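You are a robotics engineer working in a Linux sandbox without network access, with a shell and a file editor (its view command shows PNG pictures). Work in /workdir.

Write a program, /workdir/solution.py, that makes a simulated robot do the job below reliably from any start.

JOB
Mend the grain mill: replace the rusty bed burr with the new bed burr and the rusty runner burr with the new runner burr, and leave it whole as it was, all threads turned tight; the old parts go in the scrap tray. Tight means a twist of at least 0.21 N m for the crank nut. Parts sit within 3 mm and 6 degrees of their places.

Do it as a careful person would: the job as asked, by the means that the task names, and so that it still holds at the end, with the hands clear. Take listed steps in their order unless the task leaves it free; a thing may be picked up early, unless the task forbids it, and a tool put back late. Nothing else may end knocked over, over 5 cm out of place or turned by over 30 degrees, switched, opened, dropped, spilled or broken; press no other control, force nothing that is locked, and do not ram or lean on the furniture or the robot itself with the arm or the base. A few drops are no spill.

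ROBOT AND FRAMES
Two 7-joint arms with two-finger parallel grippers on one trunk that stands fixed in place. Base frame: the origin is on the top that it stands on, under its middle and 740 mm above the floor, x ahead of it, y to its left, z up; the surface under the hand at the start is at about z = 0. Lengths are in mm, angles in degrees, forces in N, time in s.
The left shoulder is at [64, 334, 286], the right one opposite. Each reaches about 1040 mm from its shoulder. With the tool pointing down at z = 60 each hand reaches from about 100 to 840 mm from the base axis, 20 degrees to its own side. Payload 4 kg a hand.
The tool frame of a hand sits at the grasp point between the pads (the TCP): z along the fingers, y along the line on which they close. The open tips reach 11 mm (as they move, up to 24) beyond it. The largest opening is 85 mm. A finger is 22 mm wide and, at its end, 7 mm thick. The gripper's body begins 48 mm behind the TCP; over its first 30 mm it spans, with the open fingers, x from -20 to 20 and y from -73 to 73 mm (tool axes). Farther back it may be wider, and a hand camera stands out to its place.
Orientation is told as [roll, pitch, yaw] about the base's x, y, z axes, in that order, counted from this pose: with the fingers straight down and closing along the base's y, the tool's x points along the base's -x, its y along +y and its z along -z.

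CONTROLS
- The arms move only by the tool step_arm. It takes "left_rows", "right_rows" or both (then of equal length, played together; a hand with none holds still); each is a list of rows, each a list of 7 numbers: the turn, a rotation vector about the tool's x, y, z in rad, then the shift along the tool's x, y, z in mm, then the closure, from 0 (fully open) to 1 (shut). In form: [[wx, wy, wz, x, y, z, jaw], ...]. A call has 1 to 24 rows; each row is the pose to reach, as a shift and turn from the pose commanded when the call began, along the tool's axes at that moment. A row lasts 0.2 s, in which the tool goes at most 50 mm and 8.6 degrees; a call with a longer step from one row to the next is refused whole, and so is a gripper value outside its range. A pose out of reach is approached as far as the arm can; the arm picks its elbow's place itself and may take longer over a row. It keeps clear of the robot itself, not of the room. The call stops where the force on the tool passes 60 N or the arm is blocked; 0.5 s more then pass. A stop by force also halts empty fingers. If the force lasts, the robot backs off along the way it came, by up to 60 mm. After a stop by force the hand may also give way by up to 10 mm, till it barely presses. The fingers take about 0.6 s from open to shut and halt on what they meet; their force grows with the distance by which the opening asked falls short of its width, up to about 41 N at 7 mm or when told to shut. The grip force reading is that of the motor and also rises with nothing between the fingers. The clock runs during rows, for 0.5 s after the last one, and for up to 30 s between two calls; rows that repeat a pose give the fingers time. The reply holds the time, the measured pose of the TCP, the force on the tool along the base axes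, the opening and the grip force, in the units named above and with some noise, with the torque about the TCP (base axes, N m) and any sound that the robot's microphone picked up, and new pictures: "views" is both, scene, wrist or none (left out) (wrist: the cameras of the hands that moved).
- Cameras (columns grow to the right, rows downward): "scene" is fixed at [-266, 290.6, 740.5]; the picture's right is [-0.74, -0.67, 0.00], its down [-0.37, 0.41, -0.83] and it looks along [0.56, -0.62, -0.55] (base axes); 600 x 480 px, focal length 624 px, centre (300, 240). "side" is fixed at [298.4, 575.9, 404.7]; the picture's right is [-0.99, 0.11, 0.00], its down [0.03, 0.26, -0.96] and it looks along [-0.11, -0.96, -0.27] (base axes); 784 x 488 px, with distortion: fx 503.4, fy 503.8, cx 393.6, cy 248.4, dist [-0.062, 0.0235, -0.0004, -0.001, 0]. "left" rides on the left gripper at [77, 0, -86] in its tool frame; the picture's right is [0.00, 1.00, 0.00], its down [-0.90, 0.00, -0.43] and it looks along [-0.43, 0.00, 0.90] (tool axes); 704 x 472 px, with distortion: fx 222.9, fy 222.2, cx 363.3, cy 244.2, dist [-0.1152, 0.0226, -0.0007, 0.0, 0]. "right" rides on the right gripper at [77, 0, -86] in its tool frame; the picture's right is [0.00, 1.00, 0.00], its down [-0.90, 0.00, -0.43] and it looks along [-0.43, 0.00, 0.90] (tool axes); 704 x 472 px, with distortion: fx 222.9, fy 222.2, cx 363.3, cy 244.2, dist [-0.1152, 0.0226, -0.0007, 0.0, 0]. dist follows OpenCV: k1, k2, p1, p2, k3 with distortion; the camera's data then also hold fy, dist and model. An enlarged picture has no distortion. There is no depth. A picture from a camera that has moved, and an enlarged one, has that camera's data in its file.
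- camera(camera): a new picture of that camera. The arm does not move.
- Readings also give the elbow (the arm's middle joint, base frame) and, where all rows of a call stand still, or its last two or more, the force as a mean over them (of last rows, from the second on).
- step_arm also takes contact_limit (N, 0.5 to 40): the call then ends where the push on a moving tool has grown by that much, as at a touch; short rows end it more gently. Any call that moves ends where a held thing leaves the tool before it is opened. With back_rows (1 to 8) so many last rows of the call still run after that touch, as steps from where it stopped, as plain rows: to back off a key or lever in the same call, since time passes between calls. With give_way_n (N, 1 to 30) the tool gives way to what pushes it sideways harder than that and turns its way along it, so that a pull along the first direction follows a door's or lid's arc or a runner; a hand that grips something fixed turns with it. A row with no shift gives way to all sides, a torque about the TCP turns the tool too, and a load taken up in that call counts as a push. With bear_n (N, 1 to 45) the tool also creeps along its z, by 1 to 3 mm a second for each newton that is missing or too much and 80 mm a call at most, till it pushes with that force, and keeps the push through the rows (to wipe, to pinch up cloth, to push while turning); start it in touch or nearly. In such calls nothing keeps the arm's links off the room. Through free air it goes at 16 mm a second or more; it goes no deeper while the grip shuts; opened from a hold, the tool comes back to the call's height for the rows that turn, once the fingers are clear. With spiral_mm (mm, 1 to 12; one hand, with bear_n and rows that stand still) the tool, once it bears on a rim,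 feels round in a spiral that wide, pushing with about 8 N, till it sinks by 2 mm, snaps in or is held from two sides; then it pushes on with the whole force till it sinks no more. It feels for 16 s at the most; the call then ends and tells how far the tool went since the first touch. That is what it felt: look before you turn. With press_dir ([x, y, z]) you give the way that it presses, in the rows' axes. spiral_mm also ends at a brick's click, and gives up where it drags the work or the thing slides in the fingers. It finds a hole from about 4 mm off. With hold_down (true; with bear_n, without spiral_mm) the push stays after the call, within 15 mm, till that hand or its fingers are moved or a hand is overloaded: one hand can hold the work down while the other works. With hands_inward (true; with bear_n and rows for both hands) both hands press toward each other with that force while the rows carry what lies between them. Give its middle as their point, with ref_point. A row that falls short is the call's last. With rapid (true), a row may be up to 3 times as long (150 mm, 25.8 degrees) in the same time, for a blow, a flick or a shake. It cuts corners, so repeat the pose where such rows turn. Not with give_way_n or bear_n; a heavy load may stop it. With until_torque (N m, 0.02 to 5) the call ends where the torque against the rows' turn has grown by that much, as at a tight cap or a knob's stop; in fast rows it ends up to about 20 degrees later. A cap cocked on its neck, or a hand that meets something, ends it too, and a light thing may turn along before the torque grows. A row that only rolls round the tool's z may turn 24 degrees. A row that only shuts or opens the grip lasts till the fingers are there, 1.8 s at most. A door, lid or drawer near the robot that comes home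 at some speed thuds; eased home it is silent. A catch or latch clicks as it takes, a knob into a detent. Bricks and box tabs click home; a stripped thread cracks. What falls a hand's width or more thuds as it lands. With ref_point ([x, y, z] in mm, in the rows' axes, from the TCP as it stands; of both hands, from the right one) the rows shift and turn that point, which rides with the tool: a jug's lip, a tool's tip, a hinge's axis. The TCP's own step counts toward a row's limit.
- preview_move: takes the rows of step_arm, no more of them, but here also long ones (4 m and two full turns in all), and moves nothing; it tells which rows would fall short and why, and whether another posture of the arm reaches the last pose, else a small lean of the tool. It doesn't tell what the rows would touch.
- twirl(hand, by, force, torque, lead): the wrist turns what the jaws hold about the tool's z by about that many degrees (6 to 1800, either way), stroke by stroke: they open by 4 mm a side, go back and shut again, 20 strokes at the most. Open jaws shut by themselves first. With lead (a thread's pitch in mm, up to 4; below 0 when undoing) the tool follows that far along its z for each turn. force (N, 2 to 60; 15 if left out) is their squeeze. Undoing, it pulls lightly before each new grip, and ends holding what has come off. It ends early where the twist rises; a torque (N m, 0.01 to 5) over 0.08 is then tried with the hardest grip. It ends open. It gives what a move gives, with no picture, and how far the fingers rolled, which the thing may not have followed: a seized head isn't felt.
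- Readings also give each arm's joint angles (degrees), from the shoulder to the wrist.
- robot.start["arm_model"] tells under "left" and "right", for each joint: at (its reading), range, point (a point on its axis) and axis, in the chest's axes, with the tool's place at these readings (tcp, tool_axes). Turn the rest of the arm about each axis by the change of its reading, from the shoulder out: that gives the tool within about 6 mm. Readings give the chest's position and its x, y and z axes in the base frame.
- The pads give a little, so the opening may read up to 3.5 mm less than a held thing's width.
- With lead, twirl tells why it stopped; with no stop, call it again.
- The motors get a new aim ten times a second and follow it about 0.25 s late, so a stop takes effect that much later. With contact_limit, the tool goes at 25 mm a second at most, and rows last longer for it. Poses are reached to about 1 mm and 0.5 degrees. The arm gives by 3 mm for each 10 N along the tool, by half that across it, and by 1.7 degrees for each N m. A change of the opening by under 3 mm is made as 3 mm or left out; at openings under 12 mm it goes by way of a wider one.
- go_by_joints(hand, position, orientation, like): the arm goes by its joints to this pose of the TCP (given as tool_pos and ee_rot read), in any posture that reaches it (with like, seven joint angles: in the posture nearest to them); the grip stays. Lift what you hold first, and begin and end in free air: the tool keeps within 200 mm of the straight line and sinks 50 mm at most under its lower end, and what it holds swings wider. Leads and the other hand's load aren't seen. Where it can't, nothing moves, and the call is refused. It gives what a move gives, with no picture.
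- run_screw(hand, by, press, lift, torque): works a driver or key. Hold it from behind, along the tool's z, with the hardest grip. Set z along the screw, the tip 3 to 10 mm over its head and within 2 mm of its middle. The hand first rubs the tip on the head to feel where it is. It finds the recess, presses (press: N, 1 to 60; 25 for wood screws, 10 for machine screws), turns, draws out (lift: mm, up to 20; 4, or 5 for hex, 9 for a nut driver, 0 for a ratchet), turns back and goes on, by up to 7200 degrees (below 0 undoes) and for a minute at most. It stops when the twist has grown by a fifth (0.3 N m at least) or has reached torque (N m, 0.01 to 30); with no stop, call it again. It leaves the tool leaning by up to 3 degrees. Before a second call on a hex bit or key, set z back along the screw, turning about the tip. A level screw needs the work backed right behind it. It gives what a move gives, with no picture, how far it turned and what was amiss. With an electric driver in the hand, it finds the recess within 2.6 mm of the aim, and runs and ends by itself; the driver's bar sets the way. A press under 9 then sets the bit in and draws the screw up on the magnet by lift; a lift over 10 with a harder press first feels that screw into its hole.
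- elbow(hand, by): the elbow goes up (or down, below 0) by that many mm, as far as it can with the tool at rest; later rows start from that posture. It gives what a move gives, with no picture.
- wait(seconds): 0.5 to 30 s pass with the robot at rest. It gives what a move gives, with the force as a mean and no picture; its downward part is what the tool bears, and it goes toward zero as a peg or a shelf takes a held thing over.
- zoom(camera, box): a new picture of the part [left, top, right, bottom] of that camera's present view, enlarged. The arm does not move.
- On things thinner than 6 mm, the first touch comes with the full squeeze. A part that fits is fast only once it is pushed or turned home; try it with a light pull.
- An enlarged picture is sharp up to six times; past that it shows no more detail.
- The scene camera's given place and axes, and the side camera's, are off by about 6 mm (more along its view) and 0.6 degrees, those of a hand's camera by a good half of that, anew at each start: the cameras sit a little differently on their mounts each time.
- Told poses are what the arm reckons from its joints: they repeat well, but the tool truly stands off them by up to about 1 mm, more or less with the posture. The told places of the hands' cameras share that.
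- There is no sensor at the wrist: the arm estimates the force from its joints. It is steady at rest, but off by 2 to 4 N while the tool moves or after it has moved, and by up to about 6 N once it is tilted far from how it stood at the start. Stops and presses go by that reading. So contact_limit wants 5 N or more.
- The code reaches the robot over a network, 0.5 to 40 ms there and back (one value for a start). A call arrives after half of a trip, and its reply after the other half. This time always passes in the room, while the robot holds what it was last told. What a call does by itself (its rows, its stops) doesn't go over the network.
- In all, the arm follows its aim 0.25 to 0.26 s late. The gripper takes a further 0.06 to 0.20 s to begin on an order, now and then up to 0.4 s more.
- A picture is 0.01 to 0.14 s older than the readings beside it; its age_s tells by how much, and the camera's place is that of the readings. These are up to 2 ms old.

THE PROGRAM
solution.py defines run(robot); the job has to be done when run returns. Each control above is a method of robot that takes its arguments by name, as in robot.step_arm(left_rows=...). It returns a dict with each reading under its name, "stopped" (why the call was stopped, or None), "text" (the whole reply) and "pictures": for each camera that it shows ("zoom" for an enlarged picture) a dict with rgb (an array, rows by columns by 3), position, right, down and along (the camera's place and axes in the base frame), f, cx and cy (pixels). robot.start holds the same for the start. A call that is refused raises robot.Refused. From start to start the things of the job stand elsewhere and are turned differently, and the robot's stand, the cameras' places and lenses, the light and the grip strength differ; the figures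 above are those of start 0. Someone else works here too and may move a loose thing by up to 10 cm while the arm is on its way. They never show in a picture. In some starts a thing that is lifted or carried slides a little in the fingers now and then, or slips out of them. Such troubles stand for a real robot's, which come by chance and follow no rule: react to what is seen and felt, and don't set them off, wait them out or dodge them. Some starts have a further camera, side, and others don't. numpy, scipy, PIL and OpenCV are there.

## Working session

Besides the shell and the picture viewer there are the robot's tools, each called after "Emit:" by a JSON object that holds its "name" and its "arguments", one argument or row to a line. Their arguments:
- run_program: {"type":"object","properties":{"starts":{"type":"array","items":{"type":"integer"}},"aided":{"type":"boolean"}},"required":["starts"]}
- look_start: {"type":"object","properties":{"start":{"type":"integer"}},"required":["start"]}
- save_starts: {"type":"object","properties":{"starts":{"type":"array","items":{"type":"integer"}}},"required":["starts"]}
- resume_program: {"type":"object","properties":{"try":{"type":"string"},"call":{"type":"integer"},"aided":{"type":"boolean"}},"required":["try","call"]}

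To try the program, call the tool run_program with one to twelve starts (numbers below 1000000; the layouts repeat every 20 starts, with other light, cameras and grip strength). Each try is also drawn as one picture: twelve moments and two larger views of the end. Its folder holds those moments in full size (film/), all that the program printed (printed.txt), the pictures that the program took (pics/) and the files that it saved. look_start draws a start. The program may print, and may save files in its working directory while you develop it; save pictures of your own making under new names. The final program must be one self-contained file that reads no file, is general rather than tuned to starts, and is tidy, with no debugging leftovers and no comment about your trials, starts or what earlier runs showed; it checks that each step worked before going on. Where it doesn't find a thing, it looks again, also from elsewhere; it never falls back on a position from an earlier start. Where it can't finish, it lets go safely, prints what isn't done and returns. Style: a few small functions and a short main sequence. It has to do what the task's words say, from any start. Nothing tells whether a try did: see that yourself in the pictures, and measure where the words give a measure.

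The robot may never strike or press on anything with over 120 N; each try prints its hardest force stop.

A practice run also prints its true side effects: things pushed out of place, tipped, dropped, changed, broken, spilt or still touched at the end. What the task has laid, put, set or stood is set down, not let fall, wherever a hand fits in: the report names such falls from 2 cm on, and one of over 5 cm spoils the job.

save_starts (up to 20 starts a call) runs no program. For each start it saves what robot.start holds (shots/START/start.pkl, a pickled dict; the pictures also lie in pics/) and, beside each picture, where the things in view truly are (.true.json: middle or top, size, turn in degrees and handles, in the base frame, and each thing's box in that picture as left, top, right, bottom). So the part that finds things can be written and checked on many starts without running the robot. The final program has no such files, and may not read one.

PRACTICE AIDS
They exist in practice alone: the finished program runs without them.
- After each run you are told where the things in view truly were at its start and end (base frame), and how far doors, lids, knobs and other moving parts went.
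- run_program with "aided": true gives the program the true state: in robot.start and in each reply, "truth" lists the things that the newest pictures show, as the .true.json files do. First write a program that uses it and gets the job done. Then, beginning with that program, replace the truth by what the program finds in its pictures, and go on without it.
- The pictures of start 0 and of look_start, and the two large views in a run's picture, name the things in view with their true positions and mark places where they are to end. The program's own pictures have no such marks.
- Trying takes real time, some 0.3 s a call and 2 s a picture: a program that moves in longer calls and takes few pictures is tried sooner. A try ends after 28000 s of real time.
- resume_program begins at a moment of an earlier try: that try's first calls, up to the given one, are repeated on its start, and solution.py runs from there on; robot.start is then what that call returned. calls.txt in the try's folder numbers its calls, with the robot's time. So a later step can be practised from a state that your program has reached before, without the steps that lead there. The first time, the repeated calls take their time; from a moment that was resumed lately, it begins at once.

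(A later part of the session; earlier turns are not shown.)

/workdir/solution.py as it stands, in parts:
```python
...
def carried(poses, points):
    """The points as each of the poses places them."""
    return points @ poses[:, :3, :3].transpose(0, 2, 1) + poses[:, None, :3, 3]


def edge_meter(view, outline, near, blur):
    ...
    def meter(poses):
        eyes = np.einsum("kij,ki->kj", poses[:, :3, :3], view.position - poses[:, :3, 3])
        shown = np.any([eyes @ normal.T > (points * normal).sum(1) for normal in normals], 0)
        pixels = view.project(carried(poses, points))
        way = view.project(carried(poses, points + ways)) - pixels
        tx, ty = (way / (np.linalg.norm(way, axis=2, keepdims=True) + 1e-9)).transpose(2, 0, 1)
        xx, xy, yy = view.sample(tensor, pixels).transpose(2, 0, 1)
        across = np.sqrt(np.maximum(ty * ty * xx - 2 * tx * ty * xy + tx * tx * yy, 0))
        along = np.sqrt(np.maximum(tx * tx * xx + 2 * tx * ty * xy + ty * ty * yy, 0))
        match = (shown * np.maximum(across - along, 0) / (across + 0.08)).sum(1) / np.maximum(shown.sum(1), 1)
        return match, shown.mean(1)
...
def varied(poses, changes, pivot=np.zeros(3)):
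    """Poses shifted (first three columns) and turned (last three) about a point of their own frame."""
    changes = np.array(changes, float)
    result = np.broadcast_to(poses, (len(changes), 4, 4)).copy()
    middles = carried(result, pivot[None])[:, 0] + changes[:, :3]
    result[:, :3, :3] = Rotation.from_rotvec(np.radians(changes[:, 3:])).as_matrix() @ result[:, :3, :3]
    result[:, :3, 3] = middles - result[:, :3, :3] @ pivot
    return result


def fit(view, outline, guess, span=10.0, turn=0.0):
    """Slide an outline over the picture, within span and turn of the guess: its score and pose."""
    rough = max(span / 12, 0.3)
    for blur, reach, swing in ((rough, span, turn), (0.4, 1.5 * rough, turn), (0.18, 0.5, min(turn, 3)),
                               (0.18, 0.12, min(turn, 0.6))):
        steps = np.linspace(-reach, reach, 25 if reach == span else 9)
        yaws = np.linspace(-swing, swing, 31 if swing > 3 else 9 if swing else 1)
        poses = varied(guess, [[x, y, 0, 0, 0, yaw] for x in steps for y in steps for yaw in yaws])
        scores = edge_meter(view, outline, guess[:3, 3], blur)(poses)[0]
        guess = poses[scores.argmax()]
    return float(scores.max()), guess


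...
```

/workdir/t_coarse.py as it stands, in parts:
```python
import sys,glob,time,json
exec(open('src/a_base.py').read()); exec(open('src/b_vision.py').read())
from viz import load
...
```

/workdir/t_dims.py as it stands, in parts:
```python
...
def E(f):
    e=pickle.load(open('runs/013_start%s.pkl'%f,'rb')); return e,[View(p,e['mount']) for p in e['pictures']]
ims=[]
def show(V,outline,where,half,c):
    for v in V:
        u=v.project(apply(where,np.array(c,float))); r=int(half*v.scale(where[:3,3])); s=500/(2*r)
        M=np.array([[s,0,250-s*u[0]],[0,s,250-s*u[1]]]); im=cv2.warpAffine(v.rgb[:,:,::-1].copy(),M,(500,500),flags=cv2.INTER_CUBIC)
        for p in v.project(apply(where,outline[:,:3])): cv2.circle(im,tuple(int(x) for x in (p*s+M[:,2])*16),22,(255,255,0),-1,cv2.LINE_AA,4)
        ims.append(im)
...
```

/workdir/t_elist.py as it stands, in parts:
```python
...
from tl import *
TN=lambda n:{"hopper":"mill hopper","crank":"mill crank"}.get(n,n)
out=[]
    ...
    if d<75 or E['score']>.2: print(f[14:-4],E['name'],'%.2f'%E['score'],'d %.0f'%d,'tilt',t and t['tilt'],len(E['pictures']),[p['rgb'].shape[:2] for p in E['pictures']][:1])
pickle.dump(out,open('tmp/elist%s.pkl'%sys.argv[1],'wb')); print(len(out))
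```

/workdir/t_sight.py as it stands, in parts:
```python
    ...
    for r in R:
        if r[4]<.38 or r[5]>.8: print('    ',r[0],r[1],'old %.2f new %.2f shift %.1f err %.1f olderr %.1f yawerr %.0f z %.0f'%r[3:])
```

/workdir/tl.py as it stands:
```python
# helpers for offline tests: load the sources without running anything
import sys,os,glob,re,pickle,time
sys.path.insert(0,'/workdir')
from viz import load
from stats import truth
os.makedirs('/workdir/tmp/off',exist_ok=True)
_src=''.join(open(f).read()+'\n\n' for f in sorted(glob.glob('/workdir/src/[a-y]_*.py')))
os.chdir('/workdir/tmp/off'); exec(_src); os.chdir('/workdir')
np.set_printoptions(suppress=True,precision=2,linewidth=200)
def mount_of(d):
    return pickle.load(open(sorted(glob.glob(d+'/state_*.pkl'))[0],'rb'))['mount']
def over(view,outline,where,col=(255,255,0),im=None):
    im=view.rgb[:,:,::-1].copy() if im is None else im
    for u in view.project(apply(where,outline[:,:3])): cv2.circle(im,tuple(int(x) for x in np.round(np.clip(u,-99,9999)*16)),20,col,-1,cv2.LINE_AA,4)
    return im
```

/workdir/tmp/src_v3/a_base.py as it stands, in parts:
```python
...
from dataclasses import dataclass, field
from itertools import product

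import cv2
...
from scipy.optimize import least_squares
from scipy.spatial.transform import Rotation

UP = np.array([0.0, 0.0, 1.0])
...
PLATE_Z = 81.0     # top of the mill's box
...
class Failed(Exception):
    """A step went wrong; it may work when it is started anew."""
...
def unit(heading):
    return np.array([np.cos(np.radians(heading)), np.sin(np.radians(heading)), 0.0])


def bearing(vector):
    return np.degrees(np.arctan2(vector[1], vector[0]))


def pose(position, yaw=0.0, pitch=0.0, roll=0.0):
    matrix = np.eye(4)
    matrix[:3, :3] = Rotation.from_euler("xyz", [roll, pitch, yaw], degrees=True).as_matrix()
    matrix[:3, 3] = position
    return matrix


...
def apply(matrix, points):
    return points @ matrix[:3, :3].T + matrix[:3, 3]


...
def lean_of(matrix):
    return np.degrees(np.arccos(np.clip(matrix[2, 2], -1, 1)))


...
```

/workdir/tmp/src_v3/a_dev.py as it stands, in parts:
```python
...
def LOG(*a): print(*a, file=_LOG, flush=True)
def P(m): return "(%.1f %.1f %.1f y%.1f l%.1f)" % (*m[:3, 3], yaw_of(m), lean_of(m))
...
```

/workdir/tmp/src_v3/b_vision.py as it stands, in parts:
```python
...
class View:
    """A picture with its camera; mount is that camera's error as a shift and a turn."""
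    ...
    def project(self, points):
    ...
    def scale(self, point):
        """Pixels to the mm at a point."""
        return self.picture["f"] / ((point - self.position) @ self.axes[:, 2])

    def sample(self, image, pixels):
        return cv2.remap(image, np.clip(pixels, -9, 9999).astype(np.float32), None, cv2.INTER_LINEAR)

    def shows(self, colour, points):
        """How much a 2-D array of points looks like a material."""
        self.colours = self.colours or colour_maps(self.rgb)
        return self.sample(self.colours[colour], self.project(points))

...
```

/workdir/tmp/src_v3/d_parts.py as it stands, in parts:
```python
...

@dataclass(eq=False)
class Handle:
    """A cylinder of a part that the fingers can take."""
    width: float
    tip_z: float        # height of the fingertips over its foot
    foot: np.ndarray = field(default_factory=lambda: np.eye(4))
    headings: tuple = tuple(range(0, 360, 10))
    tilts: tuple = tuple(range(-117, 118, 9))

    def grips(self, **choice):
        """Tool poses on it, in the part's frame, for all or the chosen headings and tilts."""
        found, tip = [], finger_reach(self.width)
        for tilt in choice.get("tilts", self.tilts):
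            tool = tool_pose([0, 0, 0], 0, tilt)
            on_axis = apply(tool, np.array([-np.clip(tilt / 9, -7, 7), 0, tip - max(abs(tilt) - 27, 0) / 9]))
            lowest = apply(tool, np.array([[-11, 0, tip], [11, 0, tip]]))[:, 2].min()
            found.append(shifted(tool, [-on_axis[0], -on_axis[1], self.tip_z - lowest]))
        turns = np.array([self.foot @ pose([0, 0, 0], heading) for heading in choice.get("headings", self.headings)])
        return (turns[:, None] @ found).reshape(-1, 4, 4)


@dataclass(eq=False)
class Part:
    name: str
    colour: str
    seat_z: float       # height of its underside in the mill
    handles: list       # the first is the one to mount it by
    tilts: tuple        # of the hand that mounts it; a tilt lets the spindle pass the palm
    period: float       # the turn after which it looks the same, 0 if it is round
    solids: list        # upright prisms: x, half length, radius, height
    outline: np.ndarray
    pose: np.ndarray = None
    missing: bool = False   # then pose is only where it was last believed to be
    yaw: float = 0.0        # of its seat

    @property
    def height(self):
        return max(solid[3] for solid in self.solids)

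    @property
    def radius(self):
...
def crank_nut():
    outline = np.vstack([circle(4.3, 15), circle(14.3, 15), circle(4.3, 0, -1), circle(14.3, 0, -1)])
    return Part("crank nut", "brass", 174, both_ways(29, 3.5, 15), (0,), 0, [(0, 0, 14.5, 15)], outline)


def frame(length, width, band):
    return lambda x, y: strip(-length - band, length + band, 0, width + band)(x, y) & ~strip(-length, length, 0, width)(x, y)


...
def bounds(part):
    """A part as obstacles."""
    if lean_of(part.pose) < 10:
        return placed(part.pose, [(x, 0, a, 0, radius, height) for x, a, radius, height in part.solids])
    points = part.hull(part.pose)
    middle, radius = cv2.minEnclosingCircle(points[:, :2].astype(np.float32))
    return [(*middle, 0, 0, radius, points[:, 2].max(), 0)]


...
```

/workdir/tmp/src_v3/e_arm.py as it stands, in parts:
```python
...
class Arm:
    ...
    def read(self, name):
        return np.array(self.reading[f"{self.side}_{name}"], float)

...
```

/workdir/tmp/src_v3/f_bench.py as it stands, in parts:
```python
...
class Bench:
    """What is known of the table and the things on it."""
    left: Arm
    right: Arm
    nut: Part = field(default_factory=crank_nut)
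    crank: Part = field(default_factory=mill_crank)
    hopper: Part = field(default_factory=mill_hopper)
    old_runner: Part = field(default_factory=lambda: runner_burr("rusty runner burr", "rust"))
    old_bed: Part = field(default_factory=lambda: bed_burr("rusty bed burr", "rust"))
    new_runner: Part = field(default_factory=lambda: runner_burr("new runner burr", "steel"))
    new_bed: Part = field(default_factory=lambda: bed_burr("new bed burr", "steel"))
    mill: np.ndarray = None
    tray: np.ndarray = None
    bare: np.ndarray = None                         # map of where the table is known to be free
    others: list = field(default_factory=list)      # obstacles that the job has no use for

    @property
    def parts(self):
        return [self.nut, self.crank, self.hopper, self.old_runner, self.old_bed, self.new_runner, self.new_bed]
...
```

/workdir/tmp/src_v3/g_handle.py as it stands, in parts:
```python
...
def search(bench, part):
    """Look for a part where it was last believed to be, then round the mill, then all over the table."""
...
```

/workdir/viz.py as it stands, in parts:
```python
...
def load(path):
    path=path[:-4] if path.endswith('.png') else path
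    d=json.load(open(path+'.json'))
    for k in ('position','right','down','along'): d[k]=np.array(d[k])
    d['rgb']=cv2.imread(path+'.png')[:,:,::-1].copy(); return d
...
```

View /workdir/tmp/m.png

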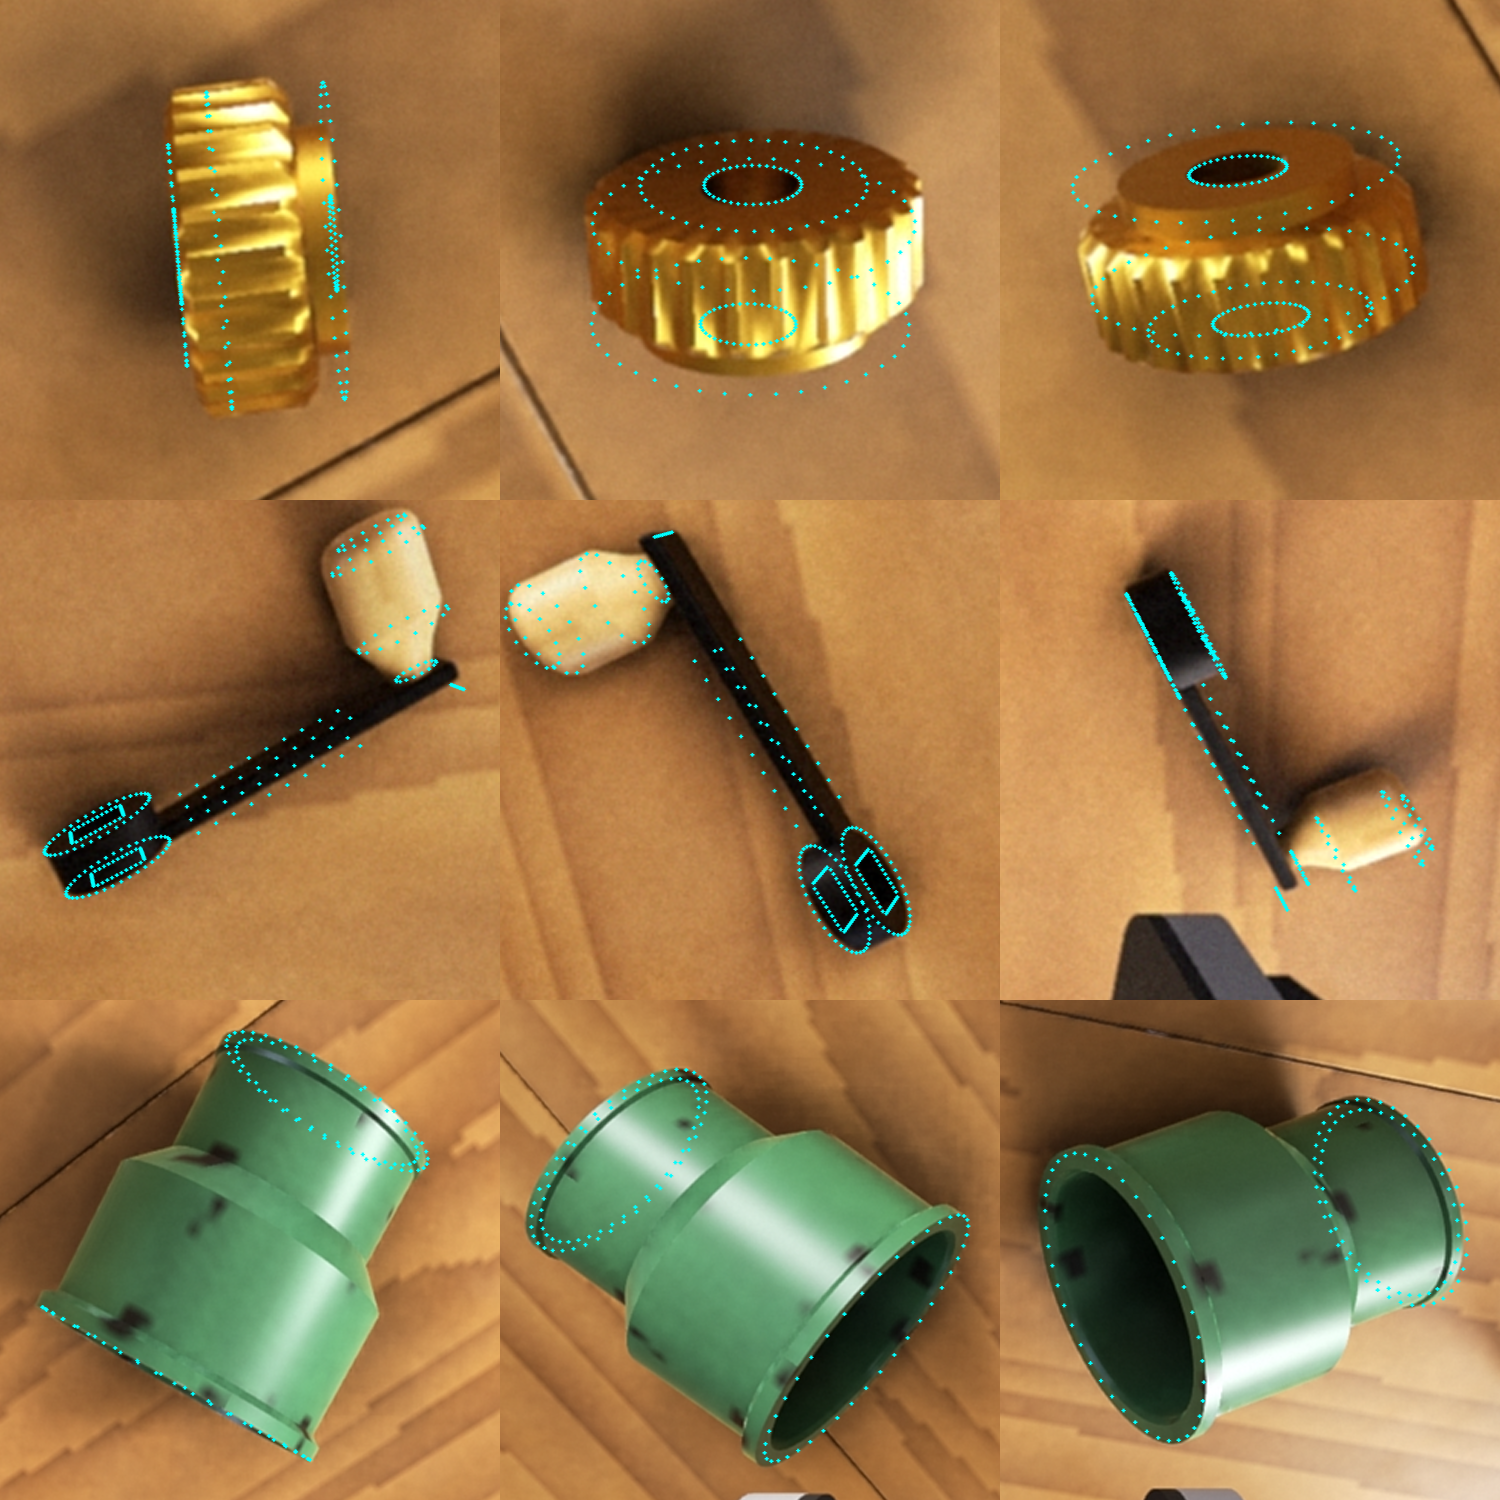

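```bash
cd /workdir; cat > src/c_fit.py <<'E'
# ---------------------------------------------------------------- fitting outlines
# An outline has a row for each point on an edge: the point, the edge's direction and the normals
# of the two faces that meet there. The point shows if one of those is turned to the camera.

def circle(radius, z, face=1, side=0, count=40):
    out = np.array([unit(a) for a in np.arange(count) * 360 / count])
    return np.hstack([out * radius + z * UP, np.cross(UP, out), np.tile(face * UP, (count, 1)), side * out])


def line(start, end, face=1, side=(0, 0, 0), count=10):
    way = np.subtract(end, start)
    return np.array([[*(start + way * k), *(way / np.linalg.norm(way)), *(face * UP), *side]
                     for k in np.linspace(0.08, 0.92, count)])


def box(length, width, z, face=1, count=10):
    corners = np.array([[1, 1, 1], [-1, 1, 1], [-1, -1, 1], [1, -1, 1]]) * [length / 2, width / 2, z]
    return np.vstack([line(corners[i - 1], corners[i], face, count=count) for i in range(4)])


def carried(poses, points):
    """The points as each of the poses places them."""
    return points @ poses[:, :3, :3].transpose(0, 2, 1) + poses[:, None, :3, 3]


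def in_batches(function, poses):
    return np.hstack([function(some) for some in np.array_split(poses, len(poses) // 400 + 1)])


def edge_meter(view, near, blur):
    """A function that tells how well points with directions lie on the picture's edges, for many poses."""
    sigma = max(blur * view.scale(near), 0.8)
    image = cv2.GaussianBlur(np.log(view.rgb.astype(np.float32) + 25), (0, 0), sigma)
    gx, gy = (cv2.Sobel(image, -1, *d, scale=sigma / 8) for d in ((1, 0), (0, 1)))
    tensor = np.dstack([(gx * gx).sum(2), (gx * gy).sum(2), (gy * gy).sum(2)])

    def meter(poses, points, ways):
        pixels, ahead = (view.project(carried(poses, some)).astype(np.float32) for some in (points, points + ways))
        tx, ty = (ahead - pixels).transpose(2, 0, 1)
        xx, xy, yy = view.sample(tensor, pixels).transpose(2, 0, 1) / (tx * tx + ty * ty + 1e-9)
        across = np.sqrt(np.maximum(ty * ty * xx - 2 * tx * ty * xy + tx * tx * yy, 0))
        along = np.sqrt(np.maximum(tx * tx * xx + 2 * tx * ty * xy + ty * ty * yy, 0))
        return np.maximum(across - along, 0) / (across + 0.08)
    return meter


def eyes_of(view, poses):
    """The camera's place in the frame of each pose."""
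    return np.einsum("kij,ki->kj", poses[:, :3, :3], view.position - poses[:, :3, 3])


def showing(outline, eyes):
    points, _, *normals = np.split(outline, 4, axis=1)
    return np.any([eyes @ normal.T > (points * normal).sum(1) for normal in normals], 0)


def on_edges(view, outline, poses, blur):
    """How well an outline lies on the picture's edges at each pose, from 0 to 1."""
    meter = edge_meter(view, poses[0, :3, 3], blur)

    def mean(some):
        shown = showing(outline, eyes_of(view, some))
        return (meter(some, outline[:, :3], outline[:, 3:6]) * shown).sum(1) / np.maximum(shown.sum(1), 1)
    return in_batches(mean, poses)


def varied(poses, changes, pivot=np.zeros(3)):
    """Poses shifted (first three columns) and turned (last three) about a point of their own frame."""
    changes = np.array(changes, float)
    result = np.broadcast_to(poses, (len(changes), 4, 4)).copy()
    middles = carried(result, pivot[None])[:, 0] + changes[:, :3]
    result[:, :3, :3] = Rotation.from_rotvec(np.radians(changes[:, 3:])).as_matrix() @ result[:, :3, :3]
    result[:, :3, 3] = middles - result[:, :3, :3] @ pivot
    return result


def fit(view, outline, guess, span=10.0, turn=0.0):
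    """Slide an outline over the picture, within span and turn of the guess: its score and pose."""
    rough = max(span / 12, 0.3)
    for blur, reach, swing in ((rough, span, turn), (0.4, 1.5 * rough, turn), (0.18, 0.5, min(turn, 3)),
                               (0.18, 0.12, min(turn, 0.6))):
        steps = np.linspace(-reach, reach, 25 if reach == span else 9)
        yaws = np.linspace(-swing, swing, 31 if swing > 3 else 9 if swing else 1)
        poses = varied(guess, [[x, y, 0, 0, 0, yaw] for x in steps for y in steps for yaw in yaws])
        scores = on_edges(view, outline, poses, blur)
        guess = poses[scores.argmax()]
    return float(scores.max()), guess


# ---------------------------------------------------------------- fitting a part in any attitude

def all_edges(part, eyes):
    """A part's outline and the contours of its round walls, for many eyes: points, directions and which show."""
    x, radius, z = np.array([(x, radius * side, z) for x, radius, low, high in part.walls
                             for z in np.arange(low + 1.5, high, 4) for side in (-1, 1)]).T
    axis, outline = np.c_[x, 0 * x, z], part.outline[::2]
    out = np.cross(UP, eyes[:, None] - axis)
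    contours = axis + out * (radius / np.linalg.norm(out, axis=2))[..., None]
    points = np.hstack([np.broadcast_to(outline[:, :3], (len(eyes), len(outline), 3)), contours])
    _, widest, low, high = part.walls[0]
    share = ((low + high) / 2 - points[..., 2:]) / (eyes[:, None, 2:] - points[..., 2:])
    hidden = (share[..., 0] > 0) & (np.linalg.norm((points + share * (eyes[:, None] - points))[..., :2], axis=2) < widest - 1)
    shown = np.hstack([showing(outline, eyes), np.ones(contours.shape[:2], bool)]) & ~hidden
    return points, np.vstack([outline[:, 3:6], np.tile(UP, (len(axis), 1))]), shown


def weigh(views, part, poses, blur):
    """For each pose, how well its edges and colour match the pictures, and the share of its edges that shows."""
    def evidence(view, meter, some):
        points, ways, shown = all_edges(part, eyes_of(view, some))
        match = (meter(some, points, ways) * shown).sum(1) / shown.sum(1)
        return match * (0.5 + 0.5 * view.shows(part.colour, carried(some, part.core)).mean(1)), shown.mean(1)
    near = poses[:, :3, 3].mean(0)
    return np.mean([in_batches(partial(evidence, view, edge_meter(view, near, blur)), poses) for view in views], 0)


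def evolve(views, part, poses, freedom, random):
    """Keep the best poses and vary them ever less: the last one's worth, score and pose."""
    for blur, keep, brood in ((3, 200, 1), (2.5, 100, 20), (1.8, 40, 30), (1.2, 16, 60), (0.8, 8, 100), (0.5, 4, 150),
                              (0.35, 2, 250), (0.3, 1, 300)):
        changes = random.normal(size=(len(poses), brood, 6)) * blur * freedom
        changes *= random.uniform(size=(1, brood, 1)) * (np.arange(brood) > 0)[:, None]
        poses = varied(np.repeat(poses, brood, 0), changes.reshape(-1, 6), part.middle)
        scores, shown = weigh(views, part, poses, blur)
        sunk = np.maximum(-carried(poses, part.shell[::3])[..., 2].min(1) - 2 * blur, 0)
        worth = ((scores - 0.08 - sunk / 50) * np.sqrt(shown)).reshape(-1, brood)
        best = np.argsort(-worth.max(1))[:keep]
        best = best * brood + worth[best].argmax(1)
        poses = poses[best]
    return worth.max(), float(scores[best[0]]), poses[0]


def fit_freely(views, part, point, floor):
    """Fit a part near a point to several pictures, resting on a floor or else leaning: its score and pose."""
    random, count, hull = np.random.default_rng(0), 9000, ConvexHull(part.shell)
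    corners = hull.points[hull.simplices]
    areas = np.linalg.norm(np.cross(corners[:, 1] - corners[:, 0], corners[:, 2] - corners[:, 0]), axis=1)
    faces = hull.equations[random.choice(len(areas), count, p=areas / areas.sum())]
    faces[::4] = [0, 0, -1, 0]
    poses = np.tile(np.eye(4), (count, 1, 1))
    angles = [-bearing(faces.T), 180 - np.degrees(np.arccos(np.clip(faces[:, 2], -1, 1))), random.uniform(0, 360, count)]
    poses[:, :3, :3] = Rotation.from_euler("zyz", np.transpose(angles), degrees=True).as_matrix()
    poses[:, :3, 3] = point + random.normal(size=(count, 3)) * 11 - poses[:, :3, :3] @ part.middle
    poses[:, 2, 3] = floor - faces[:, 3]
    resting = evolve(views, part, poses, np.array([1.5, 1.5, 0, 0, 0, 5]), random)
    poses[::6] = resting[2]
    poses = varied(poses, random.normal(size=(count, 6)) * [4, 4, 7, 20, 20, 10] + [0, 0, 5, 0, 0, 0], part.middle)
    leaning = evolve(views, part, poses, np.array([1.2, 1.2, 1.2, 3, 3, 3]), random)
    LOG("resting %.3f %.2f" % resting[:2], P(resting[2]), "leaning %.3f %.2f" % leaning[:2], P(leaning[2]))  # DEV
    _LAST.append((resting, leaning))  # DEV
    return (leaning if leaning[0] > 1.25 * resting[0] else resting)[1:]
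E
python3 - <<'E'
s=open('src/a_base.py').read()
s=s.replace("from itertools import product\n","from functools import cached_property, partial\nfrom itertools import product\n").replace("from scipy.spatial.transform","from scipy.spatial import ConvexHull\nfrom scipy.spatial.transform")
open('src/a_base.py','w').write(s)
s=open('src/d_parts.py').read()
old=s[s.index('@dataclass(eq=False)\nclass Part'):s.index('def frame(')]
new='''@dataclass(eq=False)
class Part:
    name: str
    colour: str
    seat_z: float       # height of its underside in the mill
    handles: list       # the first is the one to mount it by
    tilts: tuple        # of the hand that mounts it; a tilt lets the spindle pass the palm
    period: float       # the turn after which it looks the same, 0 if it is round
    solids: list        # upright prisms round it: x, half length, radius, height
    walls: list         # its round walls, the widest first: x, radius, bottom, top
    outline: np.ndarray
    pose: np.ndarray = None
    missing: bool = False   # then pose is only where it was last believed to be
    yaw: float = 0.0        # of its seat

    @property
    def height(self):
        return max(solid[3] for solid in self.solids)

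    @property
    def radius(self):
        return self.solids[0][2]

    @property
    def middle(self):
        return self.solids[0][3] / 2 * UP

    @cached_property
    def core(self):
        """Points inside it."""
        return np.array([[x + a * np.cos(k), 0, height * (k % 3 + 1) / 4] + 0.7 * radius * unit(15 * k)
                         for x, a, radius, height in self.solids[:2] for k in range(24)])

    @cached_property
    def shell(self):
        """Its outermost points."""
        rims = [circle(radius, z, count=24)[:, :3] + [x, 0, 0] for x, radius, *ends in self.walls for z in ends]
        points = np.vstack([self.outline[:, :3], *rims])
        return points[ConvexHull(points).vertices]

    def underside(self, where):
        return apply(where, self.shell)[:, 2].min()

    def lose(self, where, how):
        self.pose, self.missing = where, True
        raise Failed(f"the {self.name} {how}")


def both_ways(width, tip_z, height):
    return [Handle(width, tip_z), Handle(width, tip_z, pose(height * UP, pitch=180))]


def bed_burr(name, colour):
    outline = np.vstack([circle(28.8, 12, 1, 1), circle(29, 0, -1, 1), box(18.5, 18.5, 12), box(18.5, 18.5, 0, -1)])
    return Part(name, colour, 92, both_ways(58, 1.2, 12), (27,), 90, [(0, 0, 29, 12)], [(0, 29, 0, 12)], outline)


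def runner_burr(name, colour):
    outline = np.vstack([circle(28.6, 12, 1, 1), circle(29, 0, -1, 1, 20), circle(10, 58, 1, 1, 20), box(14, 14, 68),
                         circle(4.4, 68, count=20), circle(4.4, 0, -1, count=10)])
    return Part(name, colour, 104, [Handle(20, 31), Handle(58, -2)], (38, 20, 0), 90, [(0, 0, 29, 12), (0, 0, 10, 68)],
                [(0, 29, 0, 12), (0, 10, 14, 58)], outline)


def mill_hopper():
    outline = np.vstack([circle(28.5, 77, 1, 1), circle(25.7, 77), circle(39, 0, -1, 1)])
    handles = [Handle(57, 58), Handle(78, 1.2, pose(20 * UP, pitch=180))]
    return Part("hopper", "green", PLATE_Z, handles, (0,), 0, [(0, 0, 39, 77)], [(0, 36, 4, 40), (0, 26.5, 49, 73)], outline)


def mill_crank():
    faces = [[circle(15, z, face, face < 0), box(14.5, 14.5, z, face)] for z, face in ((12, 1), (0, -1))]
    bar = [line([18, 8 * side, z], [x, 6.3 * side, z], face, (0, side * (face < 0), 0))
           for side in (-1, 1) for x, z, face in ((72, 7.5, 1), (92, 3.5, -1))]
    handles = [Handle(30, 2, headings=(-10, 0, 10), tilts=(0, 14, 28)),
               Handle(30, 2, headings=(165, 180, 195), tilts=(0, -14, -28)), Handle(22, 17, pose([85, 0, 0]))]
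    solids = [(0, 0, 15, 12), (45, 33, 8, 8), (85, 0, 11, 40)]
    return Part("crank", "black", 162, handles, (0,), 360, solids, [(0, 15, 0, 12), (85, 11, 18, 38)],
                np.vstack([*faces[0], *faces[1], *bar]))


def crank_nut():
    outline = np.vstack([circle(4.3, 15), circle(14.3, 15), circle(14.3, 4, -1), circle(10, 0, -1), circle(4.3, 0, -1)])
    return Part("crank nut", "brass", 174, both_ways(29, 3.5, 15), (0,), 0, [(0, 0, 14.5, 15)],
                [(0, 14.7, 4, 15), (0, 10, 0, 4)], outline)


'''
s=s.replace(old,new).replace("points = part.hull(part.pose)","points = apply(part.pose, part.shell)")
open('src/d_parts.py','w').write(s)
E
grep -n "hull(" src/*.py | grep -v ConvexHull
cat > t_exam.py <<'E'
# refit the saved examine records: python3 t_exam.py RUN half [filter]
from tl import *
MK={'new bed burr':lambda:bed_burr('new bed burr','steel'),'rusty bed burr':lambda:bed_burr('rusty bed burr','rust'),'new runner burr':lambda:runner_burr('new runner burr','steel'),'rusty runner burr':lambda:runner_burr('rusty runner burr','rust'),'hopper':mill_hopper,'crank':mill_crank,'crank nut':crank_nut}
TN=lambda n:{"hopper":"mill hopper","crank":"mill crank"}.get(n,n)
L=[r for r in pickle.load(open('tmp/elist%s.pkl'%sys.argv[1],'rb')) if (r[3]<50 or r[2]>.2) and re.search(sys.argv[3] if len(sys.argv)>3 else '',r[0]+r[1])]
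os.makedirs('tmp/ex',exist_ok=True)
for f,name,old,d,tilt in L[int(sys.argv[2])::2]:
    E=pickle.load(open(f,'rb')); V=[View(p,E['mount']) for p in E['pictures']]; part=MK[name](); t0=time.time(); z=E['point'][2]
    floor=E.get('floor',0 if z<70 else 81 if z<130 else part.seat_z)
    s,w=fit_freely(V,part,E['point'],floor); r,l=_LAST[-1]; t=E['truth'][TN(name)]
    e=np.linalg.norm(apply(w,np.array([41.*(name=='crank'),0,part.height/2]))-t['centre'])
    print(f[14:-4],name,'old %.2f new %.2f'%(old,s),'rest %.3f %.2f l%.0f'%(*r[:2],lean_of(r[2])),'lean %.3f %.2f l%.0f'%(*l[:2],lean_of(l[2])),'L' if w is l[2] else 'R','true l%d err %.1f d %.0f'%(t['tilt'],e,d),'%.0fs'%(time.time()-t0),flush=True)
    ims=[]
    for v in V:
        p,_,sh=all_edges(part,eyes_of(v,w[None])); o=np.c_[p[0][sh[0]],np.zeros((sh.sum(),9))]; ims.append(cv2.resize(over(v,o,w)[:,115:589],(330,330),interpolation=cv2.INTER_AREA))
    cv2.imwrite('tmp/ex/%s.jpg'%f[14:-4].replace('/','_'),np.hstack(ims)); pickle.dump(w,open('tmp/ex/%s.pkl'%f[14:-4].replace('/','_'),'wb'))
E
export OMP_NUM_THREADS=1; (timeout 560 python3 t_exam.py 013 0 > tmp/x0.txt 2>&1 & timeout 560 python3 t_exam.py 013 1 > tmp/x1.txt 2>&1; wait); cat tmp/x0.txt tmp/x1.txt | sort
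```

```text
src/g_handle.py:51:        views.append(arm.zoom(point[None], np.linalg.norm(part.hull(pose(-part.middle)), axis=1).max() + 30))
src/g_handle.py:206:            low, high = part.hull(turned).min(0), part.hull(turned).max(0)
src/h_job.py:139:    if (abs(part.hull(np.linalg.inv(bench.tray) @ part.pose)[:, :2]) > [101, 61]).any():
                                                 ^^^^^
                                                 ^^^^^
    s,w=fit_freely(V,part,E['point'],floor); r,l=_LAST[-1]; t=E['truth'][TN(name)]
    s,w=fit_freely(V,part,E['point'],floor); r,l=_LAST[-1]; t=E['truth'][TN(name)]
  File "/workdir/t_exam.py", line 10, in <module>
  File "/workdir/t_exam.py", line 10, in <module>
NameError: name '_LAST' is not defined
NameError: name '_LAST' is not defined
Traceback (most recent call last):
Traceback (most recent call last):
```

```bash
cd /workdir; ls; wc -l src/*
```

```text
build.py
calib_test.py
dims.py
ex1.py
ex2.py
ex3.py
ex4.py
ex5.py
ex6.py
lg.py
lgs.sh
lib0.py
lib1.py
mockall.sh
mont.py
pics
runs
shots
solution.py
src
start0
stats.py
summ.py
t_coarse.py
t_dims.py
t_elist.py
t_exam.py
t_fit.py
t_free.py
t_hold.py
t_mock.py
t_mockdrop.py
t_moved.py
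t_sight.py
t_survey.py
t_tmp.py
t_tray.py
tl.py
tmp
viz.py
   88 src/a_base.py
   51 src/a_dev.py
   87 src/b_vision.py
  151 src/c_fit.py
  177 src/d_parts.py
  138 src/e_arm.py
  244 src/f_bench.py
  364 src/g_handle.py
  227 src/h_job.py
 1527 total
```

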